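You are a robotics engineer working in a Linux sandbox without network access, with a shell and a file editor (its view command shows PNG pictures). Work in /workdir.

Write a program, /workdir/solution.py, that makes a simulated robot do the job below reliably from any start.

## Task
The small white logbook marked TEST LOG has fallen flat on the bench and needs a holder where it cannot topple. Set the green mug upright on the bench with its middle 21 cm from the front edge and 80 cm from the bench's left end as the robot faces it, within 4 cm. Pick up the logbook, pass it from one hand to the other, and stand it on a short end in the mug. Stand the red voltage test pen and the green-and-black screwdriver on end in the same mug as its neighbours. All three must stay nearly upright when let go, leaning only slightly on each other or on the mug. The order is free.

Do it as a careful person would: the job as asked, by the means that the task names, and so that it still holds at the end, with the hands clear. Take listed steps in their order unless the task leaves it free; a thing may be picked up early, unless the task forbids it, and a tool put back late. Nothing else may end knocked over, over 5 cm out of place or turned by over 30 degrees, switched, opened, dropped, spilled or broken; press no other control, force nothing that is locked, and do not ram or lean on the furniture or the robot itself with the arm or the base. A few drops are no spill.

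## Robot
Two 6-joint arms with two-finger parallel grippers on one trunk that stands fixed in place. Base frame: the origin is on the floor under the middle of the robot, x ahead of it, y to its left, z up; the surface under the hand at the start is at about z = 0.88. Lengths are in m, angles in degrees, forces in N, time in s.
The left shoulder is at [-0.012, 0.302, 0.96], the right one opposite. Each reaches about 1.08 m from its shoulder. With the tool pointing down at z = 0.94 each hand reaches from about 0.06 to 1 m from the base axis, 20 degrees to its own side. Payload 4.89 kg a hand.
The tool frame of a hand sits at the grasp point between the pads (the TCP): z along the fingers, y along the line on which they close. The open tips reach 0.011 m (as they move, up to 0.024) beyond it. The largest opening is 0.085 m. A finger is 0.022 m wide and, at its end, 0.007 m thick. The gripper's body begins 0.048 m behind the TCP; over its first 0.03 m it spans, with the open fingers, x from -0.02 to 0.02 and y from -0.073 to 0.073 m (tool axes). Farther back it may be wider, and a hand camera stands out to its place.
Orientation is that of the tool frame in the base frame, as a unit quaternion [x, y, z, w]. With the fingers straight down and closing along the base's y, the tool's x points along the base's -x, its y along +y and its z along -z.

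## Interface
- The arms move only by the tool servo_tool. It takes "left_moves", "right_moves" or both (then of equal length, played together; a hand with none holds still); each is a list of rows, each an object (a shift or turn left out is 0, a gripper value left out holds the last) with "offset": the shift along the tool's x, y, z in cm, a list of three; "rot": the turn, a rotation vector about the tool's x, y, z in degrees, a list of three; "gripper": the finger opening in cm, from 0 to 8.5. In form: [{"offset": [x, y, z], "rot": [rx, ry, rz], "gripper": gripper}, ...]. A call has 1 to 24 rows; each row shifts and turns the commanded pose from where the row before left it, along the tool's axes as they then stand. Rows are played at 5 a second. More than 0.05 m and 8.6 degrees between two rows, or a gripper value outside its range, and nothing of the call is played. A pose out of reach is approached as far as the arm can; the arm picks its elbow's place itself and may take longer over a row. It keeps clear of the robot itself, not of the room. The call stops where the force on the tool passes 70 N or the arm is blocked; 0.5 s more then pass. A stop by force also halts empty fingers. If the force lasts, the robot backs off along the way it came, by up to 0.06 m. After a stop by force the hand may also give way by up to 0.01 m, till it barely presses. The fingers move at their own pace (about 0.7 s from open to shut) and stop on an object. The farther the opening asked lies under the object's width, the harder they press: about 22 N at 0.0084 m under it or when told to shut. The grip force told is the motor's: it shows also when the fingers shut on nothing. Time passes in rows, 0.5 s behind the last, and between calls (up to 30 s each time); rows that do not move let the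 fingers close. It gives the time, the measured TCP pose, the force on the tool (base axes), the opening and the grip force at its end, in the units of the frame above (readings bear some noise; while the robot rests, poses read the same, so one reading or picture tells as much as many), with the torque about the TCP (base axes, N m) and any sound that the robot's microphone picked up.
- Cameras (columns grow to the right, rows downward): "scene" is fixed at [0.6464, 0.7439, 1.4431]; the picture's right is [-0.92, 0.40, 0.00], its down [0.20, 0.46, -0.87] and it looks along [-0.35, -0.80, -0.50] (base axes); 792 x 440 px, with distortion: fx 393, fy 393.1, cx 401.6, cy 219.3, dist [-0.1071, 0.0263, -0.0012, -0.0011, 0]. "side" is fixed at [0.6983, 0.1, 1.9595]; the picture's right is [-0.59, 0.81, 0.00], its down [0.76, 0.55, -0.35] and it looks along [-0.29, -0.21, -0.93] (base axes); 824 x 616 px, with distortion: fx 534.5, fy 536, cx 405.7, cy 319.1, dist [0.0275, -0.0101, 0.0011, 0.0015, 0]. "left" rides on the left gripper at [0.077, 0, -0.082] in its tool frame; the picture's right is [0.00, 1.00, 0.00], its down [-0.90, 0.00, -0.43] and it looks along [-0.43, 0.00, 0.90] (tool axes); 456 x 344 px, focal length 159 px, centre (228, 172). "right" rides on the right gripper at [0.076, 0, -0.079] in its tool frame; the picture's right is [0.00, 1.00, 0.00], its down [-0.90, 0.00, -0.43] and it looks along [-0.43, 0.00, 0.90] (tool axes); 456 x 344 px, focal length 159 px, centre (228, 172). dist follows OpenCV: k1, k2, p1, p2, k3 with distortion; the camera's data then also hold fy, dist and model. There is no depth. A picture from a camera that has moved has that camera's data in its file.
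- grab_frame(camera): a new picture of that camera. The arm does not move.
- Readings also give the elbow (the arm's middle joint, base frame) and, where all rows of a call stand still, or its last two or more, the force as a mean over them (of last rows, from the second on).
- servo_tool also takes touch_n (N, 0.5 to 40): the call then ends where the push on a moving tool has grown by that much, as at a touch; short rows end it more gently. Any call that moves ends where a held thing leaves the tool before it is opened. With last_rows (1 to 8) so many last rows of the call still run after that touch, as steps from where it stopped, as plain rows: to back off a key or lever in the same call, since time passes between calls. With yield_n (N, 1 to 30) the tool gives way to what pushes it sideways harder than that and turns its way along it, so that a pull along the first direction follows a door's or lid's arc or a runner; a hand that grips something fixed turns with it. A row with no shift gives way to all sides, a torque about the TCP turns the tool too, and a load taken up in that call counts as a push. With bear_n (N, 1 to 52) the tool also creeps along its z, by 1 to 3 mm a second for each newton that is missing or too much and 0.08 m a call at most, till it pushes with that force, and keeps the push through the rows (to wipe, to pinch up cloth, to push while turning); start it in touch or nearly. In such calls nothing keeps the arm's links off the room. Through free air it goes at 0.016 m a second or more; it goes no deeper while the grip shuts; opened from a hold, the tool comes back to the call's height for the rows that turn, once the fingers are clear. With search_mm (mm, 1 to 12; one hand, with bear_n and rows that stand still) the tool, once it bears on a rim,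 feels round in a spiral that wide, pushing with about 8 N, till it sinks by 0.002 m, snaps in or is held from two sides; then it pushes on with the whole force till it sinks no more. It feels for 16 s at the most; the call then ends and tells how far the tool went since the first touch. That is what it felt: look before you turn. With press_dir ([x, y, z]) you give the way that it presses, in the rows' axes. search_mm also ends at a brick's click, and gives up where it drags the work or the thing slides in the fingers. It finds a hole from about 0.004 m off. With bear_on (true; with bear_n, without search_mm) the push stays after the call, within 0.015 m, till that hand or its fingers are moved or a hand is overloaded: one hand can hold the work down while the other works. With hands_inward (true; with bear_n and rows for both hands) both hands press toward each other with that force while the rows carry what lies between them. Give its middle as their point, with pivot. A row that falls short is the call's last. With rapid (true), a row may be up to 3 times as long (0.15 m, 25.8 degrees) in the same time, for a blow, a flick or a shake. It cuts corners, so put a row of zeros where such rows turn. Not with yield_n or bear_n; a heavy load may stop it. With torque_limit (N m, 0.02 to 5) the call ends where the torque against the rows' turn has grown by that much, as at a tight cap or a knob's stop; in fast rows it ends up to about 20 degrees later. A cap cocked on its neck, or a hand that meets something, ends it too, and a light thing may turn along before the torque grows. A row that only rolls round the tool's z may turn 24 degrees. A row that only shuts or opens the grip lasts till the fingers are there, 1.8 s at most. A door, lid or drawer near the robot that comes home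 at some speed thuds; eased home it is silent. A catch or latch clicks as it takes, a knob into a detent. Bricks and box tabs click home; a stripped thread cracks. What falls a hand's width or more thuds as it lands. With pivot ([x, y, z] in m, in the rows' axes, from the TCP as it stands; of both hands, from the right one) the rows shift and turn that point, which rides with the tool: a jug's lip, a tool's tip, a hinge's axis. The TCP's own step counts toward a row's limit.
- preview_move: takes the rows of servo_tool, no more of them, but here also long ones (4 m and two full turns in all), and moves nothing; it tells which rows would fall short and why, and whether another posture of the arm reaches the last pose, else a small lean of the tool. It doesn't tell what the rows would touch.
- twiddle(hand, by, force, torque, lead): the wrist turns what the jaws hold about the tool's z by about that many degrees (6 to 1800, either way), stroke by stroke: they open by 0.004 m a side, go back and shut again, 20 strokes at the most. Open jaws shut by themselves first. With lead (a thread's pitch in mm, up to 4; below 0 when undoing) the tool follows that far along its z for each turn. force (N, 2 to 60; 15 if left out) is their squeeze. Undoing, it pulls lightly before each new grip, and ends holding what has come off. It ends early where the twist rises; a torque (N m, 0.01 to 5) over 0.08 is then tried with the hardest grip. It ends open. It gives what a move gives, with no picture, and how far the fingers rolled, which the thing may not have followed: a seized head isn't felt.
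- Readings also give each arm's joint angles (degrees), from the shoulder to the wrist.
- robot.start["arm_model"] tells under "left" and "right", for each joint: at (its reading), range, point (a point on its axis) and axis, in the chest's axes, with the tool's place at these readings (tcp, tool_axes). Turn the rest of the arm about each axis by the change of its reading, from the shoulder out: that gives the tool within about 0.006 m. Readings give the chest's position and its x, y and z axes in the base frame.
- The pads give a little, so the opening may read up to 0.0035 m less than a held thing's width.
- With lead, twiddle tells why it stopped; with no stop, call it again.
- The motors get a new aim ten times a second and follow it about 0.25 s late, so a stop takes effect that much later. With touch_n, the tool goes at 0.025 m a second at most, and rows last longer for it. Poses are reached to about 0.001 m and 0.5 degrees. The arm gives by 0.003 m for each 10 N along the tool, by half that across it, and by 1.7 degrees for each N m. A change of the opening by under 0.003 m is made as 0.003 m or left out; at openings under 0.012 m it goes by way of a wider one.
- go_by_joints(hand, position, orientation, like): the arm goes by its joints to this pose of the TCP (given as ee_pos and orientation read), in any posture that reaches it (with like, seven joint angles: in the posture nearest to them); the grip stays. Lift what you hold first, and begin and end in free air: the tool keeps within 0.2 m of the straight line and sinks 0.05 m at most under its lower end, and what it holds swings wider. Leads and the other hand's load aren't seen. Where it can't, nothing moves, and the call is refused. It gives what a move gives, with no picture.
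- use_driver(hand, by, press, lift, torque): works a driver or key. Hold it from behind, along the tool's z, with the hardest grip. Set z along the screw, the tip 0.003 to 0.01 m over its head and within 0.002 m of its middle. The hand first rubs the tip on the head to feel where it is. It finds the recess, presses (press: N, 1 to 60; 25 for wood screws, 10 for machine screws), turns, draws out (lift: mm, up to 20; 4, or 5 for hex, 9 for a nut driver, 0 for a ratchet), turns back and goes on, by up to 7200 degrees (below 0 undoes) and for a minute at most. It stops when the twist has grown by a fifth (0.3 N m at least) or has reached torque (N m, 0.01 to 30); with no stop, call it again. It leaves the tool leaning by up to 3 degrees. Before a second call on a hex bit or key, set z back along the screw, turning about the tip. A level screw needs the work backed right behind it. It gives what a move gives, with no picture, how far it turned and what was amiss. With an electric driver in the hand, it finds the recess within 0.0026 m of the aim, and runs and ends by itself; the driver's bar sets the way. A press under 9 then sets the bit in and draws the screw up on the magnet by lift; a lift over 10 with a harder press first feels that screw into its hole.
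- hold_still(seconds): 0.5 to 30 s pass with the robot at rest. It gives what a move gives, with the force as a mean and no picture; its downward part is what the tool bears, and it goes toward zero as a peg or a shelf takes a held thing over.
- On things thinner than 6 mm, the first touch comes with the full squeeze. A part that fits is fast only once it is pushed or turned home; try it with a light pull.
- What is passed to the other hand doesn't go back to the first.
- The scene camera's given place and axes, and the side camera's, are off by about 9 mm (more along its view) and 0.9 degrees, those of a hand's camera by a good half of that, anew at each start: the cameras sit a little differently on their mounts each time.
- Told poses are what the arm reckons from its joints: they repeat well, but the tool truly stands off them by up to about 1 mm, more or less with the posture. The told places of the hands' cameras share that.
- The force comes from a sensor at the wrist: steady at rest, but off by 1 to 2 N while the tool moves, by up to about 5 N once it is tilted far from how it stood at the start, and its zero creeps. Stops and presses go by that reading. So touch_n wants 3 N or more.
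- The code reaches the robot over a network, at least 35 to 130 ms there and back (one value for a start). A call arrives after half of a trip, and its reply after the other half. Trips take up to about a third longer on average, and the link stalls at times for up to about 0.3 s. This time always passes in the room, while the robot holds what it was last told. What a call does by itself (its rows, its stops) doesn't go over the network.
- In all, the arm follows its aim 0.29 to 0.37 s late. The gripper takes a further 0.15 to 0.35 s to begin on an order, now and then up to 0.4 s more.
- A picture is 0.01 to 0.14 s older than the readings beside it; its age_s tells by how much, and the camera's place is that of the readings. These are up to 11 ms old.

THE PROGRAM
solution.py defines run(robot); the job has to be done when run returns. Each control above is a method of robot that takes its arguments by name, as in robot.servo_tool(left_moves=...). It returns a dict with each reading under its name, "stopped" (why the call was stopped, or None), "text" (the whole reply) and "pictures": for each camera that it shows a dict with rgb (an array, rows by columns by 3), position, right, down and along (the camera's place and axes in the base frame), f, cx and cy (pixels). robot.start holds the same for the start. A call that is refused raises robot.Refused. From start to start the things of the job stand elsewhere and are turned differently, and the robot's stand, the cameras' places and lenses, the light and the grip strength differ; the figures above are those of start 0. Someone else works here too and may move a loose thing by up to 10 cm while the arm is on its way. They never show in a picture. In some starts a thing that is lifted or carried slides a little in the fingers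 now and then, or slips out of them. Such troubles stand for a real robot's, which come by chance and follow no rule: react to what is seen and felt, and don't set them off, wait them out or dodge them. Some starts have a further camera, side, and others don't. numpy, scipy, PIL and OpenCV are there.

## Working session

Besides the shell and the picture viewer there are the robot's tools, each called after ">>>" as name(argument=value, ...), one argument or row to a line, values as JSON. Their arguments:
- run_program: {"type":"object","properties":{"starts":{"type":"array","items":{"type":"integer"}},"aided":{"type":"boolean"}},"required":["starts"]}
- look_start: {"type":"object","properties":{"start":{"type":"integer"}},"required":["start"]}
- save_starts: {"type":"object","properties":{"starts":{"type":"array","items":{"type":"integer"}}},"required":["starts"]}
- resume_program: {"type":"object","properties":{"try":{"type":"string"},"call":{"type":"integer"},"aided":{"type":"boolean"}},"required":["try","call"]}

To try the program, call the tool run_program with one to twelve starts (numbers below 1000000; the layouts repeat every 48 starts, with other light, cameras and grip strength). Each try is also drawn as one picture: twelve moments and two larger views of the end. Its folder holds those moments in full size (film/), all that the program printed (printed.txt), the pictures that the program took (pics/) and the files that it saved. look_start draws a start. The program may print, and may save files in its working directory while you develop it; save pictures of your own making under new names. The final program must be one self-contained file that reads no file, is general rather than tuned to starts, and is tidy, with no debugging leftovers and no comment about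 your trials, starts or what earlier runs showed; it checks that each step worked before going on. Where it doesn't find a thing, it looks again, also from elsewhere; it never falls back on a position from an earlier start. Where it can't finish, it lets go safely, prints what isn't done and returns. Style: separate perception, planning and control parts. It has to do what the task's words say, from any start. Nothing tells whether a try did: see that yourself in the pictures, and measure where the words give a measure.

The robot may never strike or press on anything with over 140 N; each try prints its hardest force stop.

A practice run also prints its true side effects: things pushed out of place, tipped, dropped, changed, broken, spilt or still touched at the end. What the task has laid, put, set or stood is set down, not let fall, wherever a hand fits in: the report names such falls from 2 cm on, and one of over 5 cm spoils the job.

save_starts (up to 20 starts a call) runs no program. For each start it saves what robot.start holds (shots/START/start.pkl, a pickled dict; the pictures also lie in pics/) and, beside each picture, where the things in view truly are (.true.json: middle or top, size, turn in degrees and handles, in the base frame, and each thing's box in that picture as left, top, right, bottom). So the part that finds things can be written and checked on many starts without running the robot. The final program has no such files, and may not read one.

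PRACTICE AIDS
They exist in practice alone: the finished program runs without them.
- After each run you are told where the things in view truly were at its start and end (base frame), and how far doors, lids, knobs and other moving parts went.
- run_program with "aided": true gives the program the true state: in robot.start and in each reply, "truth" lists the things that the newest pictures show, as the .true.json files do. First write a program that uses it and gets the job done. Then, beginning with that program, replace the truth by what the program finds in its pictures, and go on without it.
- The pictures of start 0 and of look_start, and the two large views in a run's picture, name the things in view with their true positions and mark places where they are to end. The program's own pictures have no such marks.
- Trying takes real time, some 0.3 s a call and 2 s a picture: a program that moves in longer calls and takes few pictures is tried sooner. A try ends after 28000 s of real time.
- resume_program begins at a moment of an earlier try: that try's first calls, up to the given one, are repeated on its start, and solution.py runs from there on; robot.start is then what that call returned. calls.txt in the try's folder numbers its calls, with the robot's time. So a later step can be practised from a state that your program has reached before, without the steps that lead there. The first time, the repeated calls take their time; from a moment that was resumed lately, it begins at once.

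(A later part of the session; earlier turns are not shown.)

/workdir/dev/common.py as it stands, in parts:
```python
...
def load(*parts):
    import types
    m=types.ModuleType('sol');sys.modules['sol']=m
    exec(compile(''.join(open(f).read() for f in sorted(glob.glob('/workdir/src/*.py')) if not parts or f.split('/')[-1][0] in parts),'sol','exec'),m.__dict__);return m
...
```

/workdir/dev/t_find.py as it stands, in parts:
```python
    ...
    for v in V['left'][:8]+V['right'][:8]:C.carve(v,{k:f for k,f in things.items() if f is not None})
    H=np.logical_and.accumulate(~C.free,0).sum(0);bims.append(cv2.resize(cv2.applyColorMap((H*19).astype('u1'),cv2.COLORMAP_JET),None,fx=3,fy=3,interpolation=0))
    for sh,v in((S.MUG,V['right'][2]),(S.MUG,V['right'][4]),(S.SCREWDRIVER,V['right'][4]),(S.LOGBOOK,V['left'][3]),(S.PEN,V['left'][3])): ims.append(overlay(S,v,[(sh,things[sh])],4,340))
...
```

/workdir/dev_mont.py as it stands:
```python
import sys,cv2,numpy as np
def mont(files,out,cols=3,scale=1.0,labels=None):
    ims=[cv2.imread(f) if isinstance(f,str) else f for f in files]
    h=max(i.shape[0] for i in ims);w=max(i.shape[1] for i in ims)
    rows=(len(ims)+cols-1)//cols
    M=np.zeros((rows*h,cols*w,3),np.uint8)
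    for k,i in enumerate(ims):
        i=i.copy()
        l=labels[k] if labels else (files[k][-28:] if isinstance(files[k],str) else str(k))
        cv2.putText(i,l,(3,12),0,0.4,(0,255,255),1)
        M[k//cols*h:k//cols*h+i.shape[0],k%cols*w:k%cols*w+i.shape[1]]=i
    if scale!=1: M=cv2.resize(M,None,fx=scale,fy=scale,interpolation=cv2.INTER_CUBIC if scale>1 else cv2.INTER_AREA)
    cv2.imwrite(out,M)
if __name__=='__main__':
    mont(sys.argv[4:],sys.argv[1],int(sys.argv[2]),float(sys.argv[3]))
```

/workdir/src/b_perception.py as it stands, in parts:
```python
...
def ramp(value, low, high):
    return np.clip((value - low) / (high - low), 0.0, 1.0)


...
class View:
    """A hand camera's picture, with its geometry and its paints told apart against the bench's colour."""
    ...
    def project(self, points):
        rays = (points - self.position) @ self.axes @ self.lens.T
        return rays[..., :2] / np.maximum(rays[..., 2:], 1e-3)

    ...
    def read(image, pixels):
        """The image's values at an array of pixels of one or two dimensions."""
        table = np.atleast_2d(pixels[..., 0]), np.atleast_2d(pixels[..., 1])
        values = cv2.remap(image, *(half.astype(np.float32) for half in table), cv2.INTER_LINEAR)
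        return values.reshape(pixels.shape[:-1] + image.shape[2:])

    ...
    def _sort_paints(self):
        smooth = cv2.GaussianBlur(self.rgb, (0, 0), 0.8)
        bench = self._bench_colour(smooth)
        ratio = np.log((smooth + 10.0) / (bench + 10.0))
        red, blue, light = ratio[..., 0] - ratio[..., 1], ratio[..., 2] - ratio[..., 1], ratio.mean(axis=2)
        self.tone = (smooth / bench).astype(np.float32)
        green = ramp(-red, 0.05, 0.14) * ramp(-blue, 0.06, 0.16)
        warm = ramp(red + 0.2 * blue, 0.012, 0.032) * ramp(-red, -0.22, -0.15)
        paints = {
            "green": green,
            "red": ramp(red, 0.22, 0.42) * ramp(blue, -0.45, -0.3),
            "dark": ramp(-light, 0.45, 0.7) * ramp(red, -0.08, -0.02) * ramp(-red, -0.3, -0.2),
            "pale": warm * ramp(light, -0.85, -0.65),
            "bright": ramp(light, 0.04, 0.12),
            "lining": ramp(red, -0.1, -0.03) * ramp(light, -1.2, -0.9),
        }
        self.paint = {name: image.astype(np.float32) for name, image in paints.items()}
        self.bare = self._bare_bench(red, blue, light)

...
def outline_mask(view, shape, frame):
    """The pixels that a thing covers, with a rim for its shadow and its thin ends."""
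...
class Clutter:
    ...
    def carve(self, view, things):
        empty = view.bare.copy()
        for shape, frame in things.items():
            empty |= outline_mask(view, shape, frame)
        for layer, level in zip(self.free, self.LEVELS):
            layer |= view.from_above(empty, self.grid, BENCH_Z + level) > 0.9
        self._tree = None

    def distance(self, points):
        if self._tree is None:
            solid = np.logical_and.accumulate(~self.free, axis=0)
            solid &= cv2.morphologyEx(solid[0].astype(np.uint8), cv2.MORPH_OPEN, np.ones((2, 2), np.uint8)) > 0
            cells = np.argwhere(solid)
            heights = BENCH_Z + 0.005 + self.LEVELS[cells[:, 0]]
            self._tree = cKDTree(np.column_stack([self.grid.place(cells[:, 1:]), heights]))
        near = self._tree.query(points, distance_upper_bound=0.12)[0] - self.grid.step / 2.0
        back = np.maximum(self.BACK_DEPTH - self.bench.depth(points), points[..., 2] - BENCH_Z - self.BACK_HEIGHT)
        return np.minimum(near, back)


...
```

```bash
cd /workdir; cat dev/e2.py dev/e3.py; time python3 dev/t_find.py
```

```text
def ext(w): return 0.0114+np.sqrt(0.0575**2-(w/2-0.0055)**2)-0.044
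def D(y): return np.array([np.cos(np.radians(y)),np.sin(np.radians(y)),0])
def tcp_at(corner,yaw,w): return np.array(corner)+(ext(w)+0.011)*0.7071*UP-(ext(w)-0.011)*0.7071*D(yaw)
def tr(r,*names):
    for t in r['truth']:
        if any(t['name'].endswith(n) for n in names): print('   TRUE',t['name'],t['centre'],t.get('yaw'),t.get('tilt'),t.get('foot_top_z'),t.get('now'))
def still(x,h):
    x.last=x.r.hold_still(seconds=0.6);print('still',x.last[h+'_ee_pos'],x.last[h+'_wrist_force'],x.last[h+'_ft_torque'],x.last[h+'_gripper_width'])
def run(robot):
    x=X(robot);G=np.array([0.56,0.05,0])
    x.go('left',[0.45,0.45,1.2])
    m=np.array([0.427,-0.444,0]);off=np.array([0,0.037,0])
    x.go('right',m+off+[0,0,1.03],g=3.5)
    x.go('right',m+off+[0,0,0.972],touch_n=4);still(x,'right');x.grip('right',0)
    x.go('right',m+off+[0,0,1.02],step=0.015);still(x,'right');tr(x.snap('right'),'mug')
    x.go('right',G+off+[0,0,1.02],step=0.03);still(x,'right');tr(x.snap('scene'),'mug')
    x.go('right',G+off+[0,0,0.985]);x.go('right',G+off+[0,0,0.965],touch_n=4,step=0.003)
    x.grip('right',3.5);x.go('right',G+off+[0,0,1.1]);tr(x.snap('right'),'mug')
    x.go('right',[0.5,-0.25,1.15],yaw=90,pitch=45,g=8.5)
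    # logbook
    yaw=261;c=np.array([0.45,0.212,0.882])-0.045*D(yaw);t=tcp_at(c,yaw,0.06)
    x.go('left',t+[0,0,0.08],yaw=yaw,pitch=45,g=8.5);x.go('left',t+[0,0,0.02]);x.go('left',t,touch_n=4);still(x,'left');x.grip('left',0);tr(x.snap('left'),'logbook')
    x.go('left',t+[0,0,0.05],step=0.015);still(x,'left');tr(x.snap('left'),'logbook')
    H=np.array([0.5,0.22,0.982]);t=tcp_at(H-0.045*D(270),270,0.06)
    x.go('left',t,yaw=270);tr(x.snap('left'),'logbook')
    t=tcp_at(H-0.045*D(90)-[0,0,0.008],90,0.06)
    x.go('right',t+[0,-0.06,0.06]);tr(x.snap('right'),'logbook');x.go('right',t,touch_n=4);x.snap('scene');x.grip('right',0);still(x,'right');x.grip('left',8.5)
    p=x.pose('left')[0];x.go('left',p+[0,0.06,0.06]);still(x,'right');tr(x.snap('right'),'logbook')
    # right holds: foot 0.115 along d from corner, mid-plane 0.012 above the corner
    p,R=x.pose('right');foot=R.T@(H+[0,0.07,0.004]-p);print('foot',foot)
    x.go('left',[0.5,0.42,1.15],yaw=180,pitch=0)
    Rp=tool_axes(180,-45)
    x.go('right',p+[0,0,0.15]);x.go('right',G+[0,0,1.0]-Rp@foot,yaw=180,pitch=-45)
    x.go('left',G+[0,0.13,1.06],yaw=90,pitch=-45);still(x,'right')
    tr(x.snap('right'),'logbook','mug');x.snap('left');x.snap('scene')
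    x.go('right',G+[0,0,0.90]-Rp@foot,touch_n=4);x.go('right',G+[0.010,0,0.90]-Rp@foot,touch_n=4);x.go('right',G+[0.010,0,0.88]-Rp@foot,touch_n=3,step=0.002);still(x,'right')
    tr(x.snap('right'),'logbook','mug');x.grip('right',7.2);x.grip('right',8.5)
    p=x.pose('right')[0];x.go('right',p+[-0.05,0,0.05],step=0.02);tr(x.snap('right'),'logbook','mug');x.snap('left')
    x.go('right',[0.45,-0.2,1.15],yaw=180,pitch=0)
    x.go('left',[0.55,0.3,1.1],yaw=164,pitch=0)
    # pen
    yaw=164;c=np.array([0.579,0.325,0.882])-0.052*D(yaw);t=tcp_at(c,yaw,0.02)
    x.go('left',t+[0,0,0.08],yaw=yaw,pitch=45,g=4.5);x.go('left',t+[0,0,0.02]);x.go('left',t,touch_n=4);still(x,'left');x.grip('left',0);tr(x.snap('left'),'pen','switch')
    p,R=x.pose('left');foot=R.T@(np.array([0.579,0.325,0.888])+0.0675*D(yaw)-p)
    x.go('left',t+[0,0,0.05],step=0.015);still(x,'left');tr(x.snap('left'),'pen','switch')
    x.go('left',t+[0,0,0.2]);x.go('left',G+[-0.06,0.016,0.99]-Rp@foot,yaw=180,pitch=-45)
    x.go('right',G+[-0.03,-0.13,1.06],yaw=270,pitch=-45);still(x,'left')
    tr(x.snap('left'),'pen','mug');x.snap('right');x.snap('scene')
    x.go('left',G+[-0.008,0.016,0.99]-Rp@foot,touch_n=4);x.snap('left');x.snap('right')
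    x.go('left',G+[-0.008,0.016,0.90]-Rp@foot,touch_n=4);x.go('left',G+[-0.008,0.016,0.88]-Rp@foot,touch_n=3,step=0.002);still(x,'left')
    tr(x.snap('left'),'logbook','mug','pen');x.grip('left',3.2)
    p=x.pose('left')[0];x.go('left',p+[-0.05,0,0.05],step=0.02);tr(x.snap('left'),'logbook','mug','pen','switch');x.snap('right')
    x.go('left',[0.45,0.35,1.15],yaw=180,pitch=0,g=8.5)
    x.go('right',[0.5,-0.22,1.1],yaw=206,pitch=0)
    # screwdriver
    yaw=206;c=np.array([0.443,-0.239,0.882])-0.04*D(yaw);t=tcp_at(c,yaw,0.006)
    x.go('right',t+[0,0,0.08],yaw=yaw,pitch=45,g=3.5);x.go('right',t+[0,0,0.02]);x.go('right',t,touch_n=4);still(x,'right');x.grip('right',0);tr(x.snap('right'),'driver')
    p,R=x.pose('right');foot=R.T@(np.array([0.443,-0.239,0.895])+0.102*D(yaw)-p)
    x.go('right',t+[0,0,0.05],step=0.015);still(x,'right');tr(x.snap('right'),'driver');tr(x.snap('scene'),'driver')
    x.go('right',t+[0,0,0.22]);x.go('right',G+[-0.07,-0.008,0.99]-Rp@foot,yaw=180,pitch=-45)
    x.go('left',G+[-0.03,0.13,1.06],yaw=90,pitch=-45);still(x,'right')
    tr(x.snap('right'),'driver','mug');x.snap('left');x.snap('scene')
    x.go('right',G+[-0.014,-0.008,0.99]-Rp@foot,touch_n=4);x.snap('left');x.snap('right')
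    x.go('right',G+[-0.014,-0.008,0.90]-Rp@foot,touch_n=4);x.go('right',G+[-0.014,-0.008,0.88]-Rp@foot,touch_n=3,step=0.002);still(x,'right')
    tr(x.snap('right'),'logbook','mug','pen','driver');x.grip('right',4)
    p=x.pose('right')[0];x.go('right',p+[-0.05,0,0.05],step=0.02);tr(x.snap('right'),'logbook','mug','pen','switch','driver');x.snap('left')
    x.save()
def run(robot):
    x=X(robot)
    def look(h,cam,yaw,pitch):
        R=tool_axes(yaw,pitch);x.go(h,np.array(cam)-R@[0.077,0,-0.081],yaw=yaw,pitch=pitch);x.snap(h)
    x.snap('left');x.snap('right')
    for h,s in(('left',1),('right',-1)):
        o='right' if h=='left' else 'left'
        x.go(o,[0.42,-s*0.45,1.25],yaw=180,pitch=0)
        look(h,[0.52,s*0.58,1.33],180,20)
        look(h,[0.52,s*0.25,1.33],180,20)
        look(h,[0.54,s*0.18,1.15],180,25)
        look(h,[0.44,s*0.18,1.15],180,0)
        look(h,[0.54,s*0.12,1.15],180+s*80,25)
        look(h,[0.54,s*0.22,1.15],180-s*80,25)
        look(h,[0.60,s*0.18,1.16],180,45)
        x.go(h,[0.5,s*0.2,1.1],pitch=0,g=0);x.snap(h)
        x.go(h,[0.42,s*0.45,1.25],g=8.5)
    x.save()
1 left [-4.19  0.19  1.47] [ 0.44 -0.27 -0.1 ]
1 right [ 0.5  -1.29  0.94] [-0.38 -0.27 -0.03]
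t 1.4314563274383545
Bench(corner=array([0.4 , 0.85, 0.88]), yaw=np.float64(-0.03036815647524565)) [0.4  0.85 0.88] 1.46641206741333
mug [-0.32 -1.67 -0.  ] 2.0098259449005127
logbook [ 0.86 -0.27  0.19] 2.7574100494384766
test pen [ 1.53 -0.86  0.18] 3.545412063598633
screwdriver [ 2.34  0.26 -0.03] 5.608888387680054
5 left [-0.25 -0.4  13.55] [0.46 0.09 0.38]
5 right [  0.95   1.9  -10.88] [ 0.04 -0.29 -0.11]
t 1.0752246379852295
Bench(corner=array([0.35, 0.8 , 0.88]), yaw=np.float64(0.1395467789620977)) [0.35 0.8  0.88] 1.104548454284668
mug None 1.5773861408233643
logbook [-0.39 -1.42 -0.79] 2.3852293491363525
test pen [-0.82  0.01  0.12] 3.2554733753204346
screwdriver [ 1.38 -0.55 -0.35] 5.220160245895386
7 left [-1.21 -3.    3.77] [ 0.59  0.2  -0.11]
7 right [-0.74  3.59  5.67] [-0.53  0.1   0.28]
t 1.0417633056640625
Bench(corner=array([0.4 , 0.9 , 0.88]), yaw=np.float64(-0.016840212389124656)) [0.4  0.9  0.88] 1.072507381439209
mug [ 0.18 -1.12 -1.  ] 1.5129926204681396
logbook [-1.99  0.47 -0.36] 2.306811571121216
test pen [0.44 1.67 0.57] 3.179689407348633
screwdriver [ 1.85  1.01 -0.63] 5.150079965591431
real	0m17.176s
user	0m16.568s
sys	0m0.625s
```

View /workdir/v/a.png

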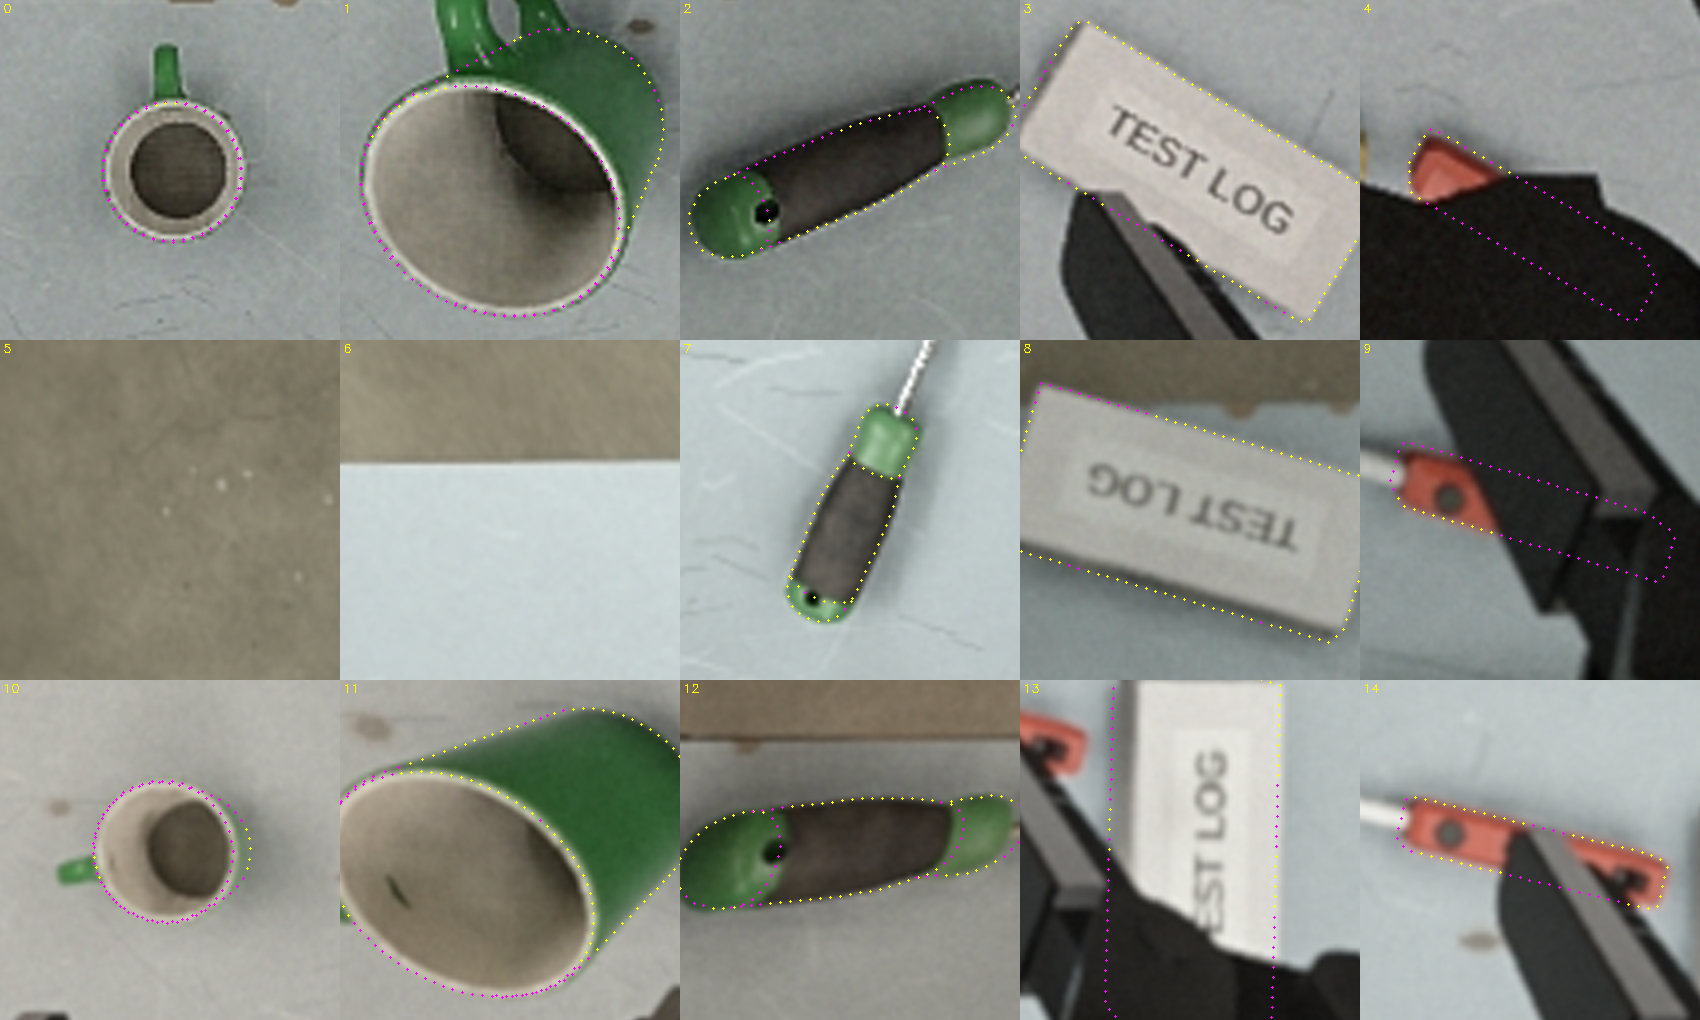

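View /workdir/v/b.png

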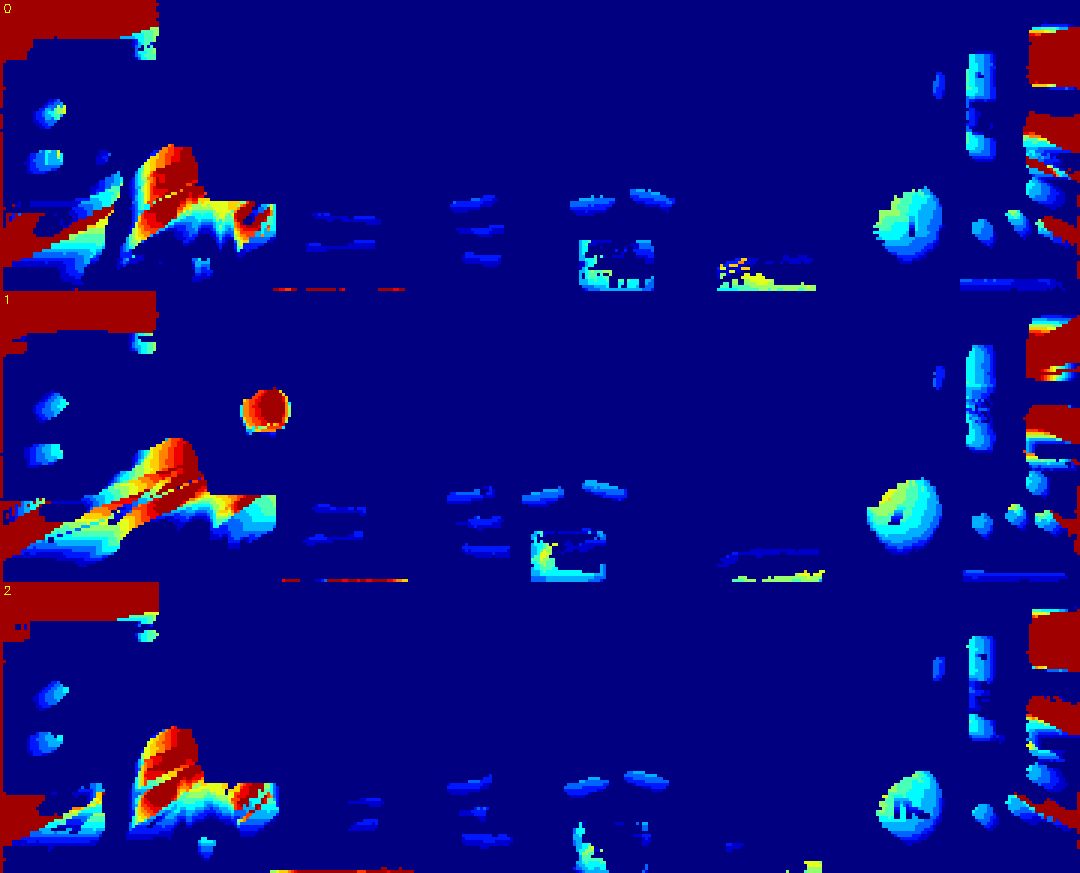

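View /workdir/start0/pics/000_scene.png

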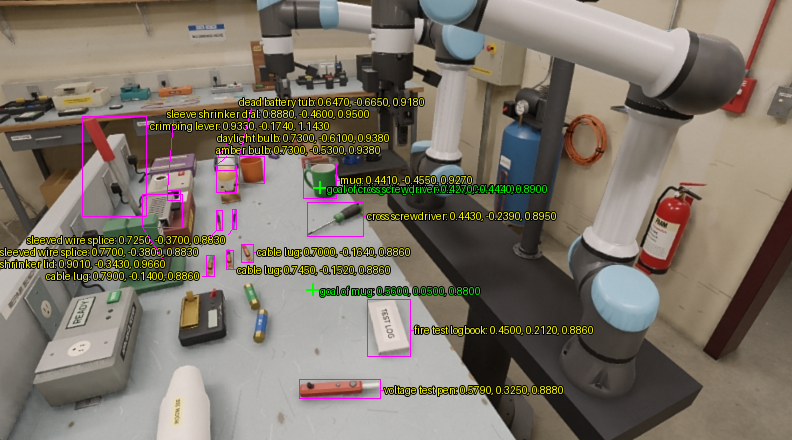

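```bash
cd /workdir; cat > dev/t1.py <<'E'
from common import *
S=load('a','b');ims=[]
for st in(5,1):
    log=pickle.load(open(f'runs/005_start{st}/log.pkl','rb'))
    for h,i in(('right',1),('right',2),('left',1)):
        v=[S.View(r['pictures'][h],np.zeros(6)) for c,r,l in log if c==h][i]
        ims.append(v.rgb[...,::-1].astype('u1'))
        ims.append((np.dstack([v.paint['pale'],v.paint['green'],~v.bare*0.6])*255).astype('u1'))
mont(ims,'v/a.png',4)
E
python3 dev/t1.py
```

```text
(no output)
```

View /workdir/v/a.png

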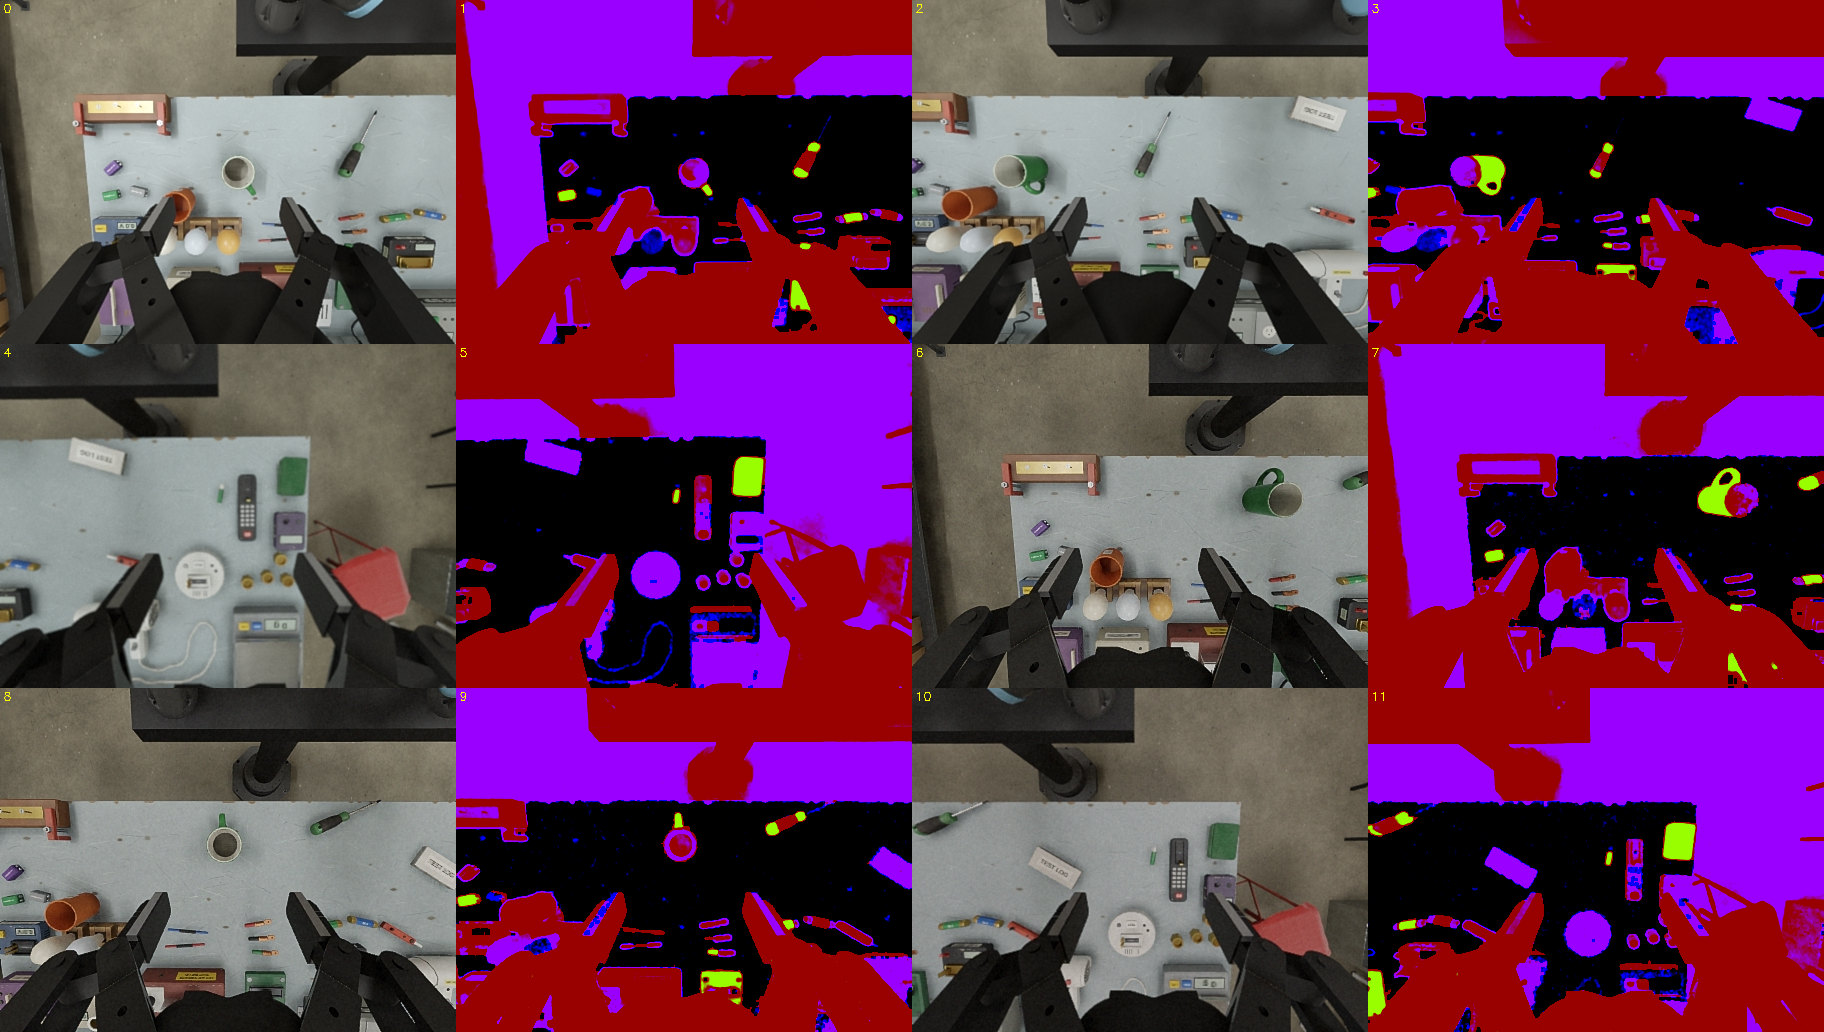

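```bash
cd /workdir; cat > dev/t1.py <<'E'
from common import *
S=load('a','b');ims=[]
for st in(1,5,7):
    log=pickle.load(open(f'runs/005_start{st}/log.pkl','rb'));T={}
    for c,r,l in log:
        for t in r['truth']:T[t['name']]=t
    hd=[t for n,t in T.items() if 'dryer' in n];print(hd)
    p=np.array(hd[0]['centre'])
    for i in (0,1,2,3,4,5,6,7):
        v=[S.View(r['pictures']['left'],np.zeros(6)) for c,r,l in log if c=='left'][i]
        px=v.project(p).astype(int);x=np.clip(px[0]-60,0,456-120);y=np.clip(px[1]-60,0,344-120)
        a=v.rgb[y:y+120,x:x+120,::-1].astype('u1');b=a.copy();b[v.bare[y:y+120,x:x+120]]=(255,0,0)
        ims.append(cv2.resize(np.vstack([a,b]),None,fx=1.7,fy=1.7))
mont(ims,'v/a.png',8)
E
python3 dev/t1.py
```

```text
[{'name': 'guest room hair dryer reset key', 'centre': [0.87, 0.39, 0.953], 'handles': [[0.87, 0.39, 0.956]], 'moves': 'slides', 'axis': [0.0, 0.0, -1.0], 'now': -0.0, 'shut_open': [0.0, 0.003]}, {'name': 'guest room hair dryer', 'centre': [0.923, 0.325, 0.915], 'size': [0.19, 0.175, 0.07], 'yaw': -90.0, 'tilt': 0, 'foot_top_z': [0.88, 0.95]}]
[{'name': 'guest room hair dryer reset key', 'centre': [0.82, 0.34, 0.953], 'handles': [[0.82, 0.34, 0.956]], 'moves': 'slides', 'axis': [0.0, 0.0, -1.0], 'now': -0.0, 'shut_open': [0.0, 0.003]}, {'name': 'guest room hair dryer', 'centre': [0.872, 0.275, 0.915], 'size': [0.19, 0.175, 0.07], 'yaw': -90.0, 'tilt': 0, 'foot_top_z': [0.88, 0.95]}, {'name': 'guest room hair dryer switch', 'centre': [0.913, 0.32, 0.918], 'handles': [[0.915, 0.32, 0.923]], 'moves': 'turns', 'axis': [0.0, -1.0, 0.0], 'pivot': [0.91, 0.32, 0.91], 'now': -20.0, 'shut_open': [-20.0, 20.0]}]
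[{'name': 'guest room hair dryer', 'centre': [0.923, 0.375, 0.915], 'size': [0.19, 0.175, 0.07], 'yaw': -90.0, 'tilt': 0, 'foot_top_z': [0.88, 0.95]}, {'name': 'guest room hair dryer reset key', 'centre': [0.87, 0.44, 0.953], 'handles': [[0.87, 0.44, 0.956]], 'moves': 'slides', 'axis': [0.0, 0.0, -1.0], 'now': -0.0, 'shut_open': [0.0, 0.003]}]
```

View /workdir/v/a.png

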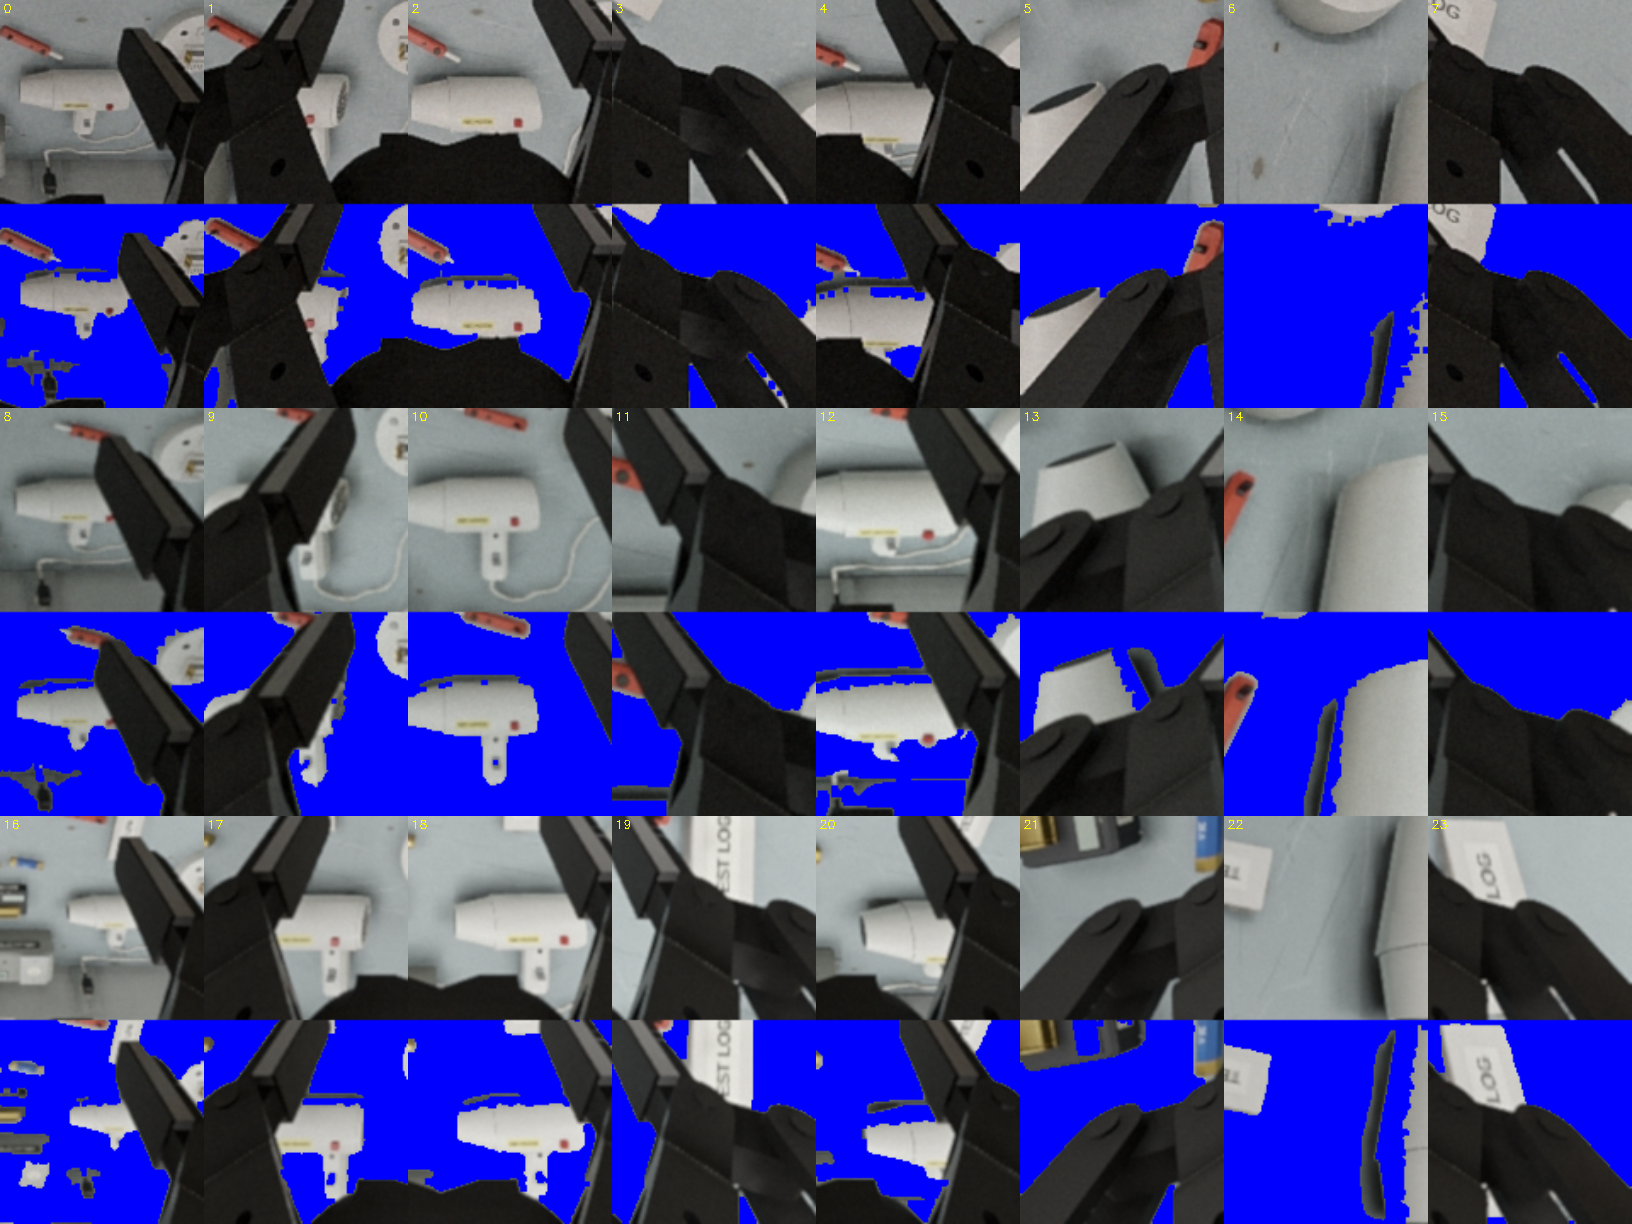

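```bash
cd /workdir; python3 - <<'E'
p='src/b_perception.py';s=open(p).read()
s=s.replace('''            "lining": ramp(red, -0.1, -0.03) * ramp(light, -1.2, -0.9),
''','''            "lining": ramp(red - 0.2 * blue, 0.008, 0.03) * ramp(-red, -0.3, -0.2) * ramp(light, -1.5, -1.2),
''')
s=s.replace('''        for shape, frame in things.items():
            empty |= outline_mask(view, shape, frame)
''','''        for shape, frame in things.items():
            empty |= outline_mask(view, shape, frame)
        empty = cv2.morphologyEx(empty.astype(np.uint8), cv2.MORPH_OPEN, np.ones((11, 11), np.uint8))
''')
s=s.replace('''            solid = np.logical_and.accumulate(~self.free, axis=0)
            solid &= cv2.morphologyEx(solid[0].astype(np.uint8), cv2.MORPH_OPEN, np.ones((2, 2), np.uint8)) > 0
            cells = np.argwhere(solid)
''','''            cells = np.argwhere(self.solid())
''')
s=s.replace('''    def distance(self, points):
        if self._tree is None:''','''    def solid(self):
        """Unseen cells that hang together with the bench, overhangs of round bodies included."""
        solid = ~self.free
        for level in range(1, len(solid)):
            below = solid[level - 1].astype(np.uint8)
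            solid[level] &= (cv2.dilate(below, np.ones((5, 5), np.uint8)) if level < 3 else below) > 0
        return solid

    def distance(self, points):
        if self._tree is None:''')
open(p,'w').write(s)
p='dev/t_find.py';s=open(p).read()
s=s.replace("H=np.logical_and.accumulate(~C.free,0).sum(0)","H=(C.solid()*np.arange(1,14)[:,None,None]).max(0)")
open(p,'w').write(s)
E
python3 dev/t_find.py | grep -v Bench
```

```text
1 left [-4.19  0.19  1.47] [ 0.44 -0.27 -0.1 ]
1 right [ 0.5  -1.29  0.94] [-0.38 -0.27 -0.03]
t 1.322540283203125
mug [-0.66 -1.14 -0.  ] 1.7897510528564453
logbook [ 0.86 -0.27  0.19] 2.607755422592163
test pen [ 1.53 -0.86  0.18] 3.3723480701446533
screwdriver [ 2.34  0.26 -0.03] 5.488745450973511
5 left [-0.25 -0.4  13.55] [0.46 0.09 0.38]
5 right [  0.95   1.9  -10.88] [ 0.04 -0.29 -0.11]
t 1.1434907913208008
mug [ 1.72 -0.31  4.  ] 1.5821106433868408
logbook [-0.39 -1.42 -0.79] 2.4168198108673096
test pen [-0.82  0.01  0.12] 3.1820876598358154
screwdriver [ 1.38 -0.55 -0.35] 5.1199517250061035
7 left [-1.21 -3.    3.77] [ 0.59  0.2  -0.11]
7 right [-0.74  3.59  5.67] [-0.53  0.1   0.28]
t 1.0237793922424316
mug [-0.4  -2.04  4.  ] 1.4624931812286377
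logbook [-1.99  0.47 -0.36] 2.2869784832000732
test pen [0.44 1.67 0.57] 3.1658425331115723
screwdriver [ 1.85  1.01 -0.63] 5.214554786682129
```

View /workdir/v/b.png

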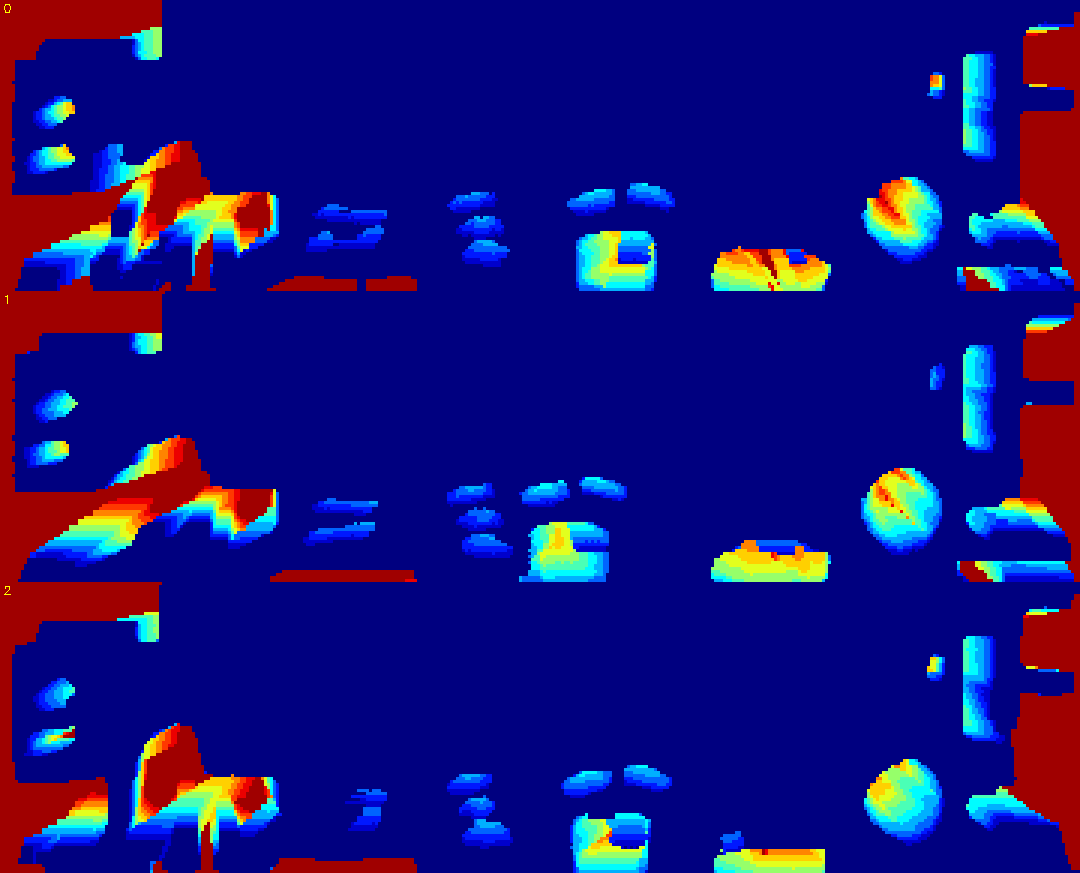

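```bash
cd /workdir; python3 - <<'E'
import pickle,pprint
s=pickle.load(open('shots/0/start.pkl','rb'))
print([k for k in s])
m=s['arm_model'];print(m.keys());print(m['left'])
for k in s:
    if 'chest' in k: print(k,s[k])
log=pickle.load(open('runs/004_start0/log.pkl','rb'))
for i,(c,r,l) in enumerate(log):print(i,c,l['left_gripper_width'],l['right_gripper_width'],l[c+'_ee_pos'] if c!='scene' else '',end=' | ')
E
```

```text
['stopped', 'text', 'time', 'left_ee_pos', 'left_orientation', 'left_wrist_force', 'left_ft_torque', 'left_gripper_width', 'left_finger_force', 'left_joint angles', 'left_elbow', 'right_ee_pos', 'right_orientation', 'right_wrist_force', 'right_ft_torque', 'right_gripper_width', 'right_finger_force', 'right_joint angles', 'right_elbow', 'chest position', 'chest axes', 'pictures', 'arm_model']
dict_keys(['left', 'right'])
{'at': [31.45, -2.9, 0.0, 79.43, 76.6, 89.88, 31.62], 'range': [[-170.0, 170.0], [-95.0, 112.0], [0.0, 0.0], [2.0, 164.0], [-66.0, 273.0], [-170.0, 170.0], [-175.0, 175.0]], 'point': [[0.06, 0.42, 0.0], [-0.012, 0.3023, 0.0], [-0.012, 0.3023, 0.0], [0.038, 0.4252, 0.4245], [0.3632, 0.2263, 0.5158], [0.2969, 0.118, 0.5158], [0.3823, 0.0656, 0.4159]], 'axis': [[0.0, 0.0, -1.0], [0.5218, 0.8531, 0.0], [0.0, 0.0, 0.0], [0.5218, 0.8531, 0.0], [-0.5218, -0.8531, 0.0], [0.8531, -0.5218, 0.0013], [-0.0001, 0.0025, 1.0]], 'slides': [False, False, False, False, False, False, False], 'tcp': [0.3823, 0.0652, 0.2739], 'tool_axes': [[-1.0, -0.0028, -0.0001], [-0.0028, 1.0, -0.0025], [0.0001, -0.0025, -1.0]]}
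chest position [0.0001, -0.0001, 0.9599]
chest axes [[1.0, 0.0004, 0.0], [-0.0004, 1.0, 0.0], [0.0, 0.0, 1.0]]
0 right 0.0852 0.0065 [0.4264, -0.407, 1.0193] | 1 scene 0.0852 0.0065  | 2 right 0.0852 0.0352 [0.5599, 0.0859, 1.0999] | 3 left 0.06 0.0852 [0.4578, 0.2621, 0.9033] | 4 left 0.06 0.0852 [0.4581, 0.2627, 0.9527] | 5 left 0.06 0.0852 [0.5, 0.2706, 1.0044] | 6 right 0.06 0.0852 [0.5012, 0.1094, 1.0561] | 7 scene 0.06 0.0852  | 8 right 0.0852 0.06 [0.5004, 0.1688, 0.9954] | 9 right 0.0852 0.06 [0.5499, 0.0504, 1.1202] | 10 left 0.0852 0.06 [0.56, 0.1807, 1.0603] | 11 scene 0.0852 0.06  | 12 right 0.0852 0.06 [0.5591, 0.0508, 1.008] | 13 right 0.0852 0.0852 [0.5091, 0.0508, 1.0583] | 14 left 0.0852 0.0852 [0.5599, 0.1808, 1.0603] | 15 left 0.0201 0.0852 [0.6382, 0.3082, 0.9079] | 16 left 0.0201 0.0852 [0.6387, 0.3079, 0.9565] | 17 left 0.0201 0.0852 [0.4809, 0.0658, 1.1191] | 18 right 0.0201 0.0852 [0.5306, -0.0813, 1.0602] | 19 scene 0.0201 0.0852  | 20 left 0.0201 0.0852 [0.5325, 0.0662, 1.1192] | 21 right 0.0201 0.0852 [0.5306, -0.0814, 1.0602] | 22 left 0.0201 0.0852 [0.5324, 0.0655, 1.0175] | 23 left 0.0325 0.0852 [0.4823, 0.0657, 1.0672] | 24 right 0.0325 0.0852 [0.5305, -0.0813, 1.0603] | 25 right 0.0852 0.006 [0.488, -0.2179, 0.9079] | 26 right 0.0852 0.006 [0.4884, -0.2168, 0.9571] | 27 scene 0.0852 0.006  | 28 right 0.0852 0.006 [0.4769, 0.0418, 1.1425] | 29 left 0.0852 0.006 [0.5303, 0.1805, 1.0605] | 30 scene 0.0852 0.006  | 31 left 0.0852 0.006 [0.5303, 0.1804, 1.0605] | 32 right 0.0852 0.006 [0.5328, 0.0421, 1.1418] | 33 right 0.0852 0.0065 [0.5329, 0.0421, 1.1259] | 34 right 0.0852 0.0399 [0.4832, 0.0418, 1.1764] | 35 left 0.0852 0.0399 [0.5303, 0.1804, 1.0604] | 
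```

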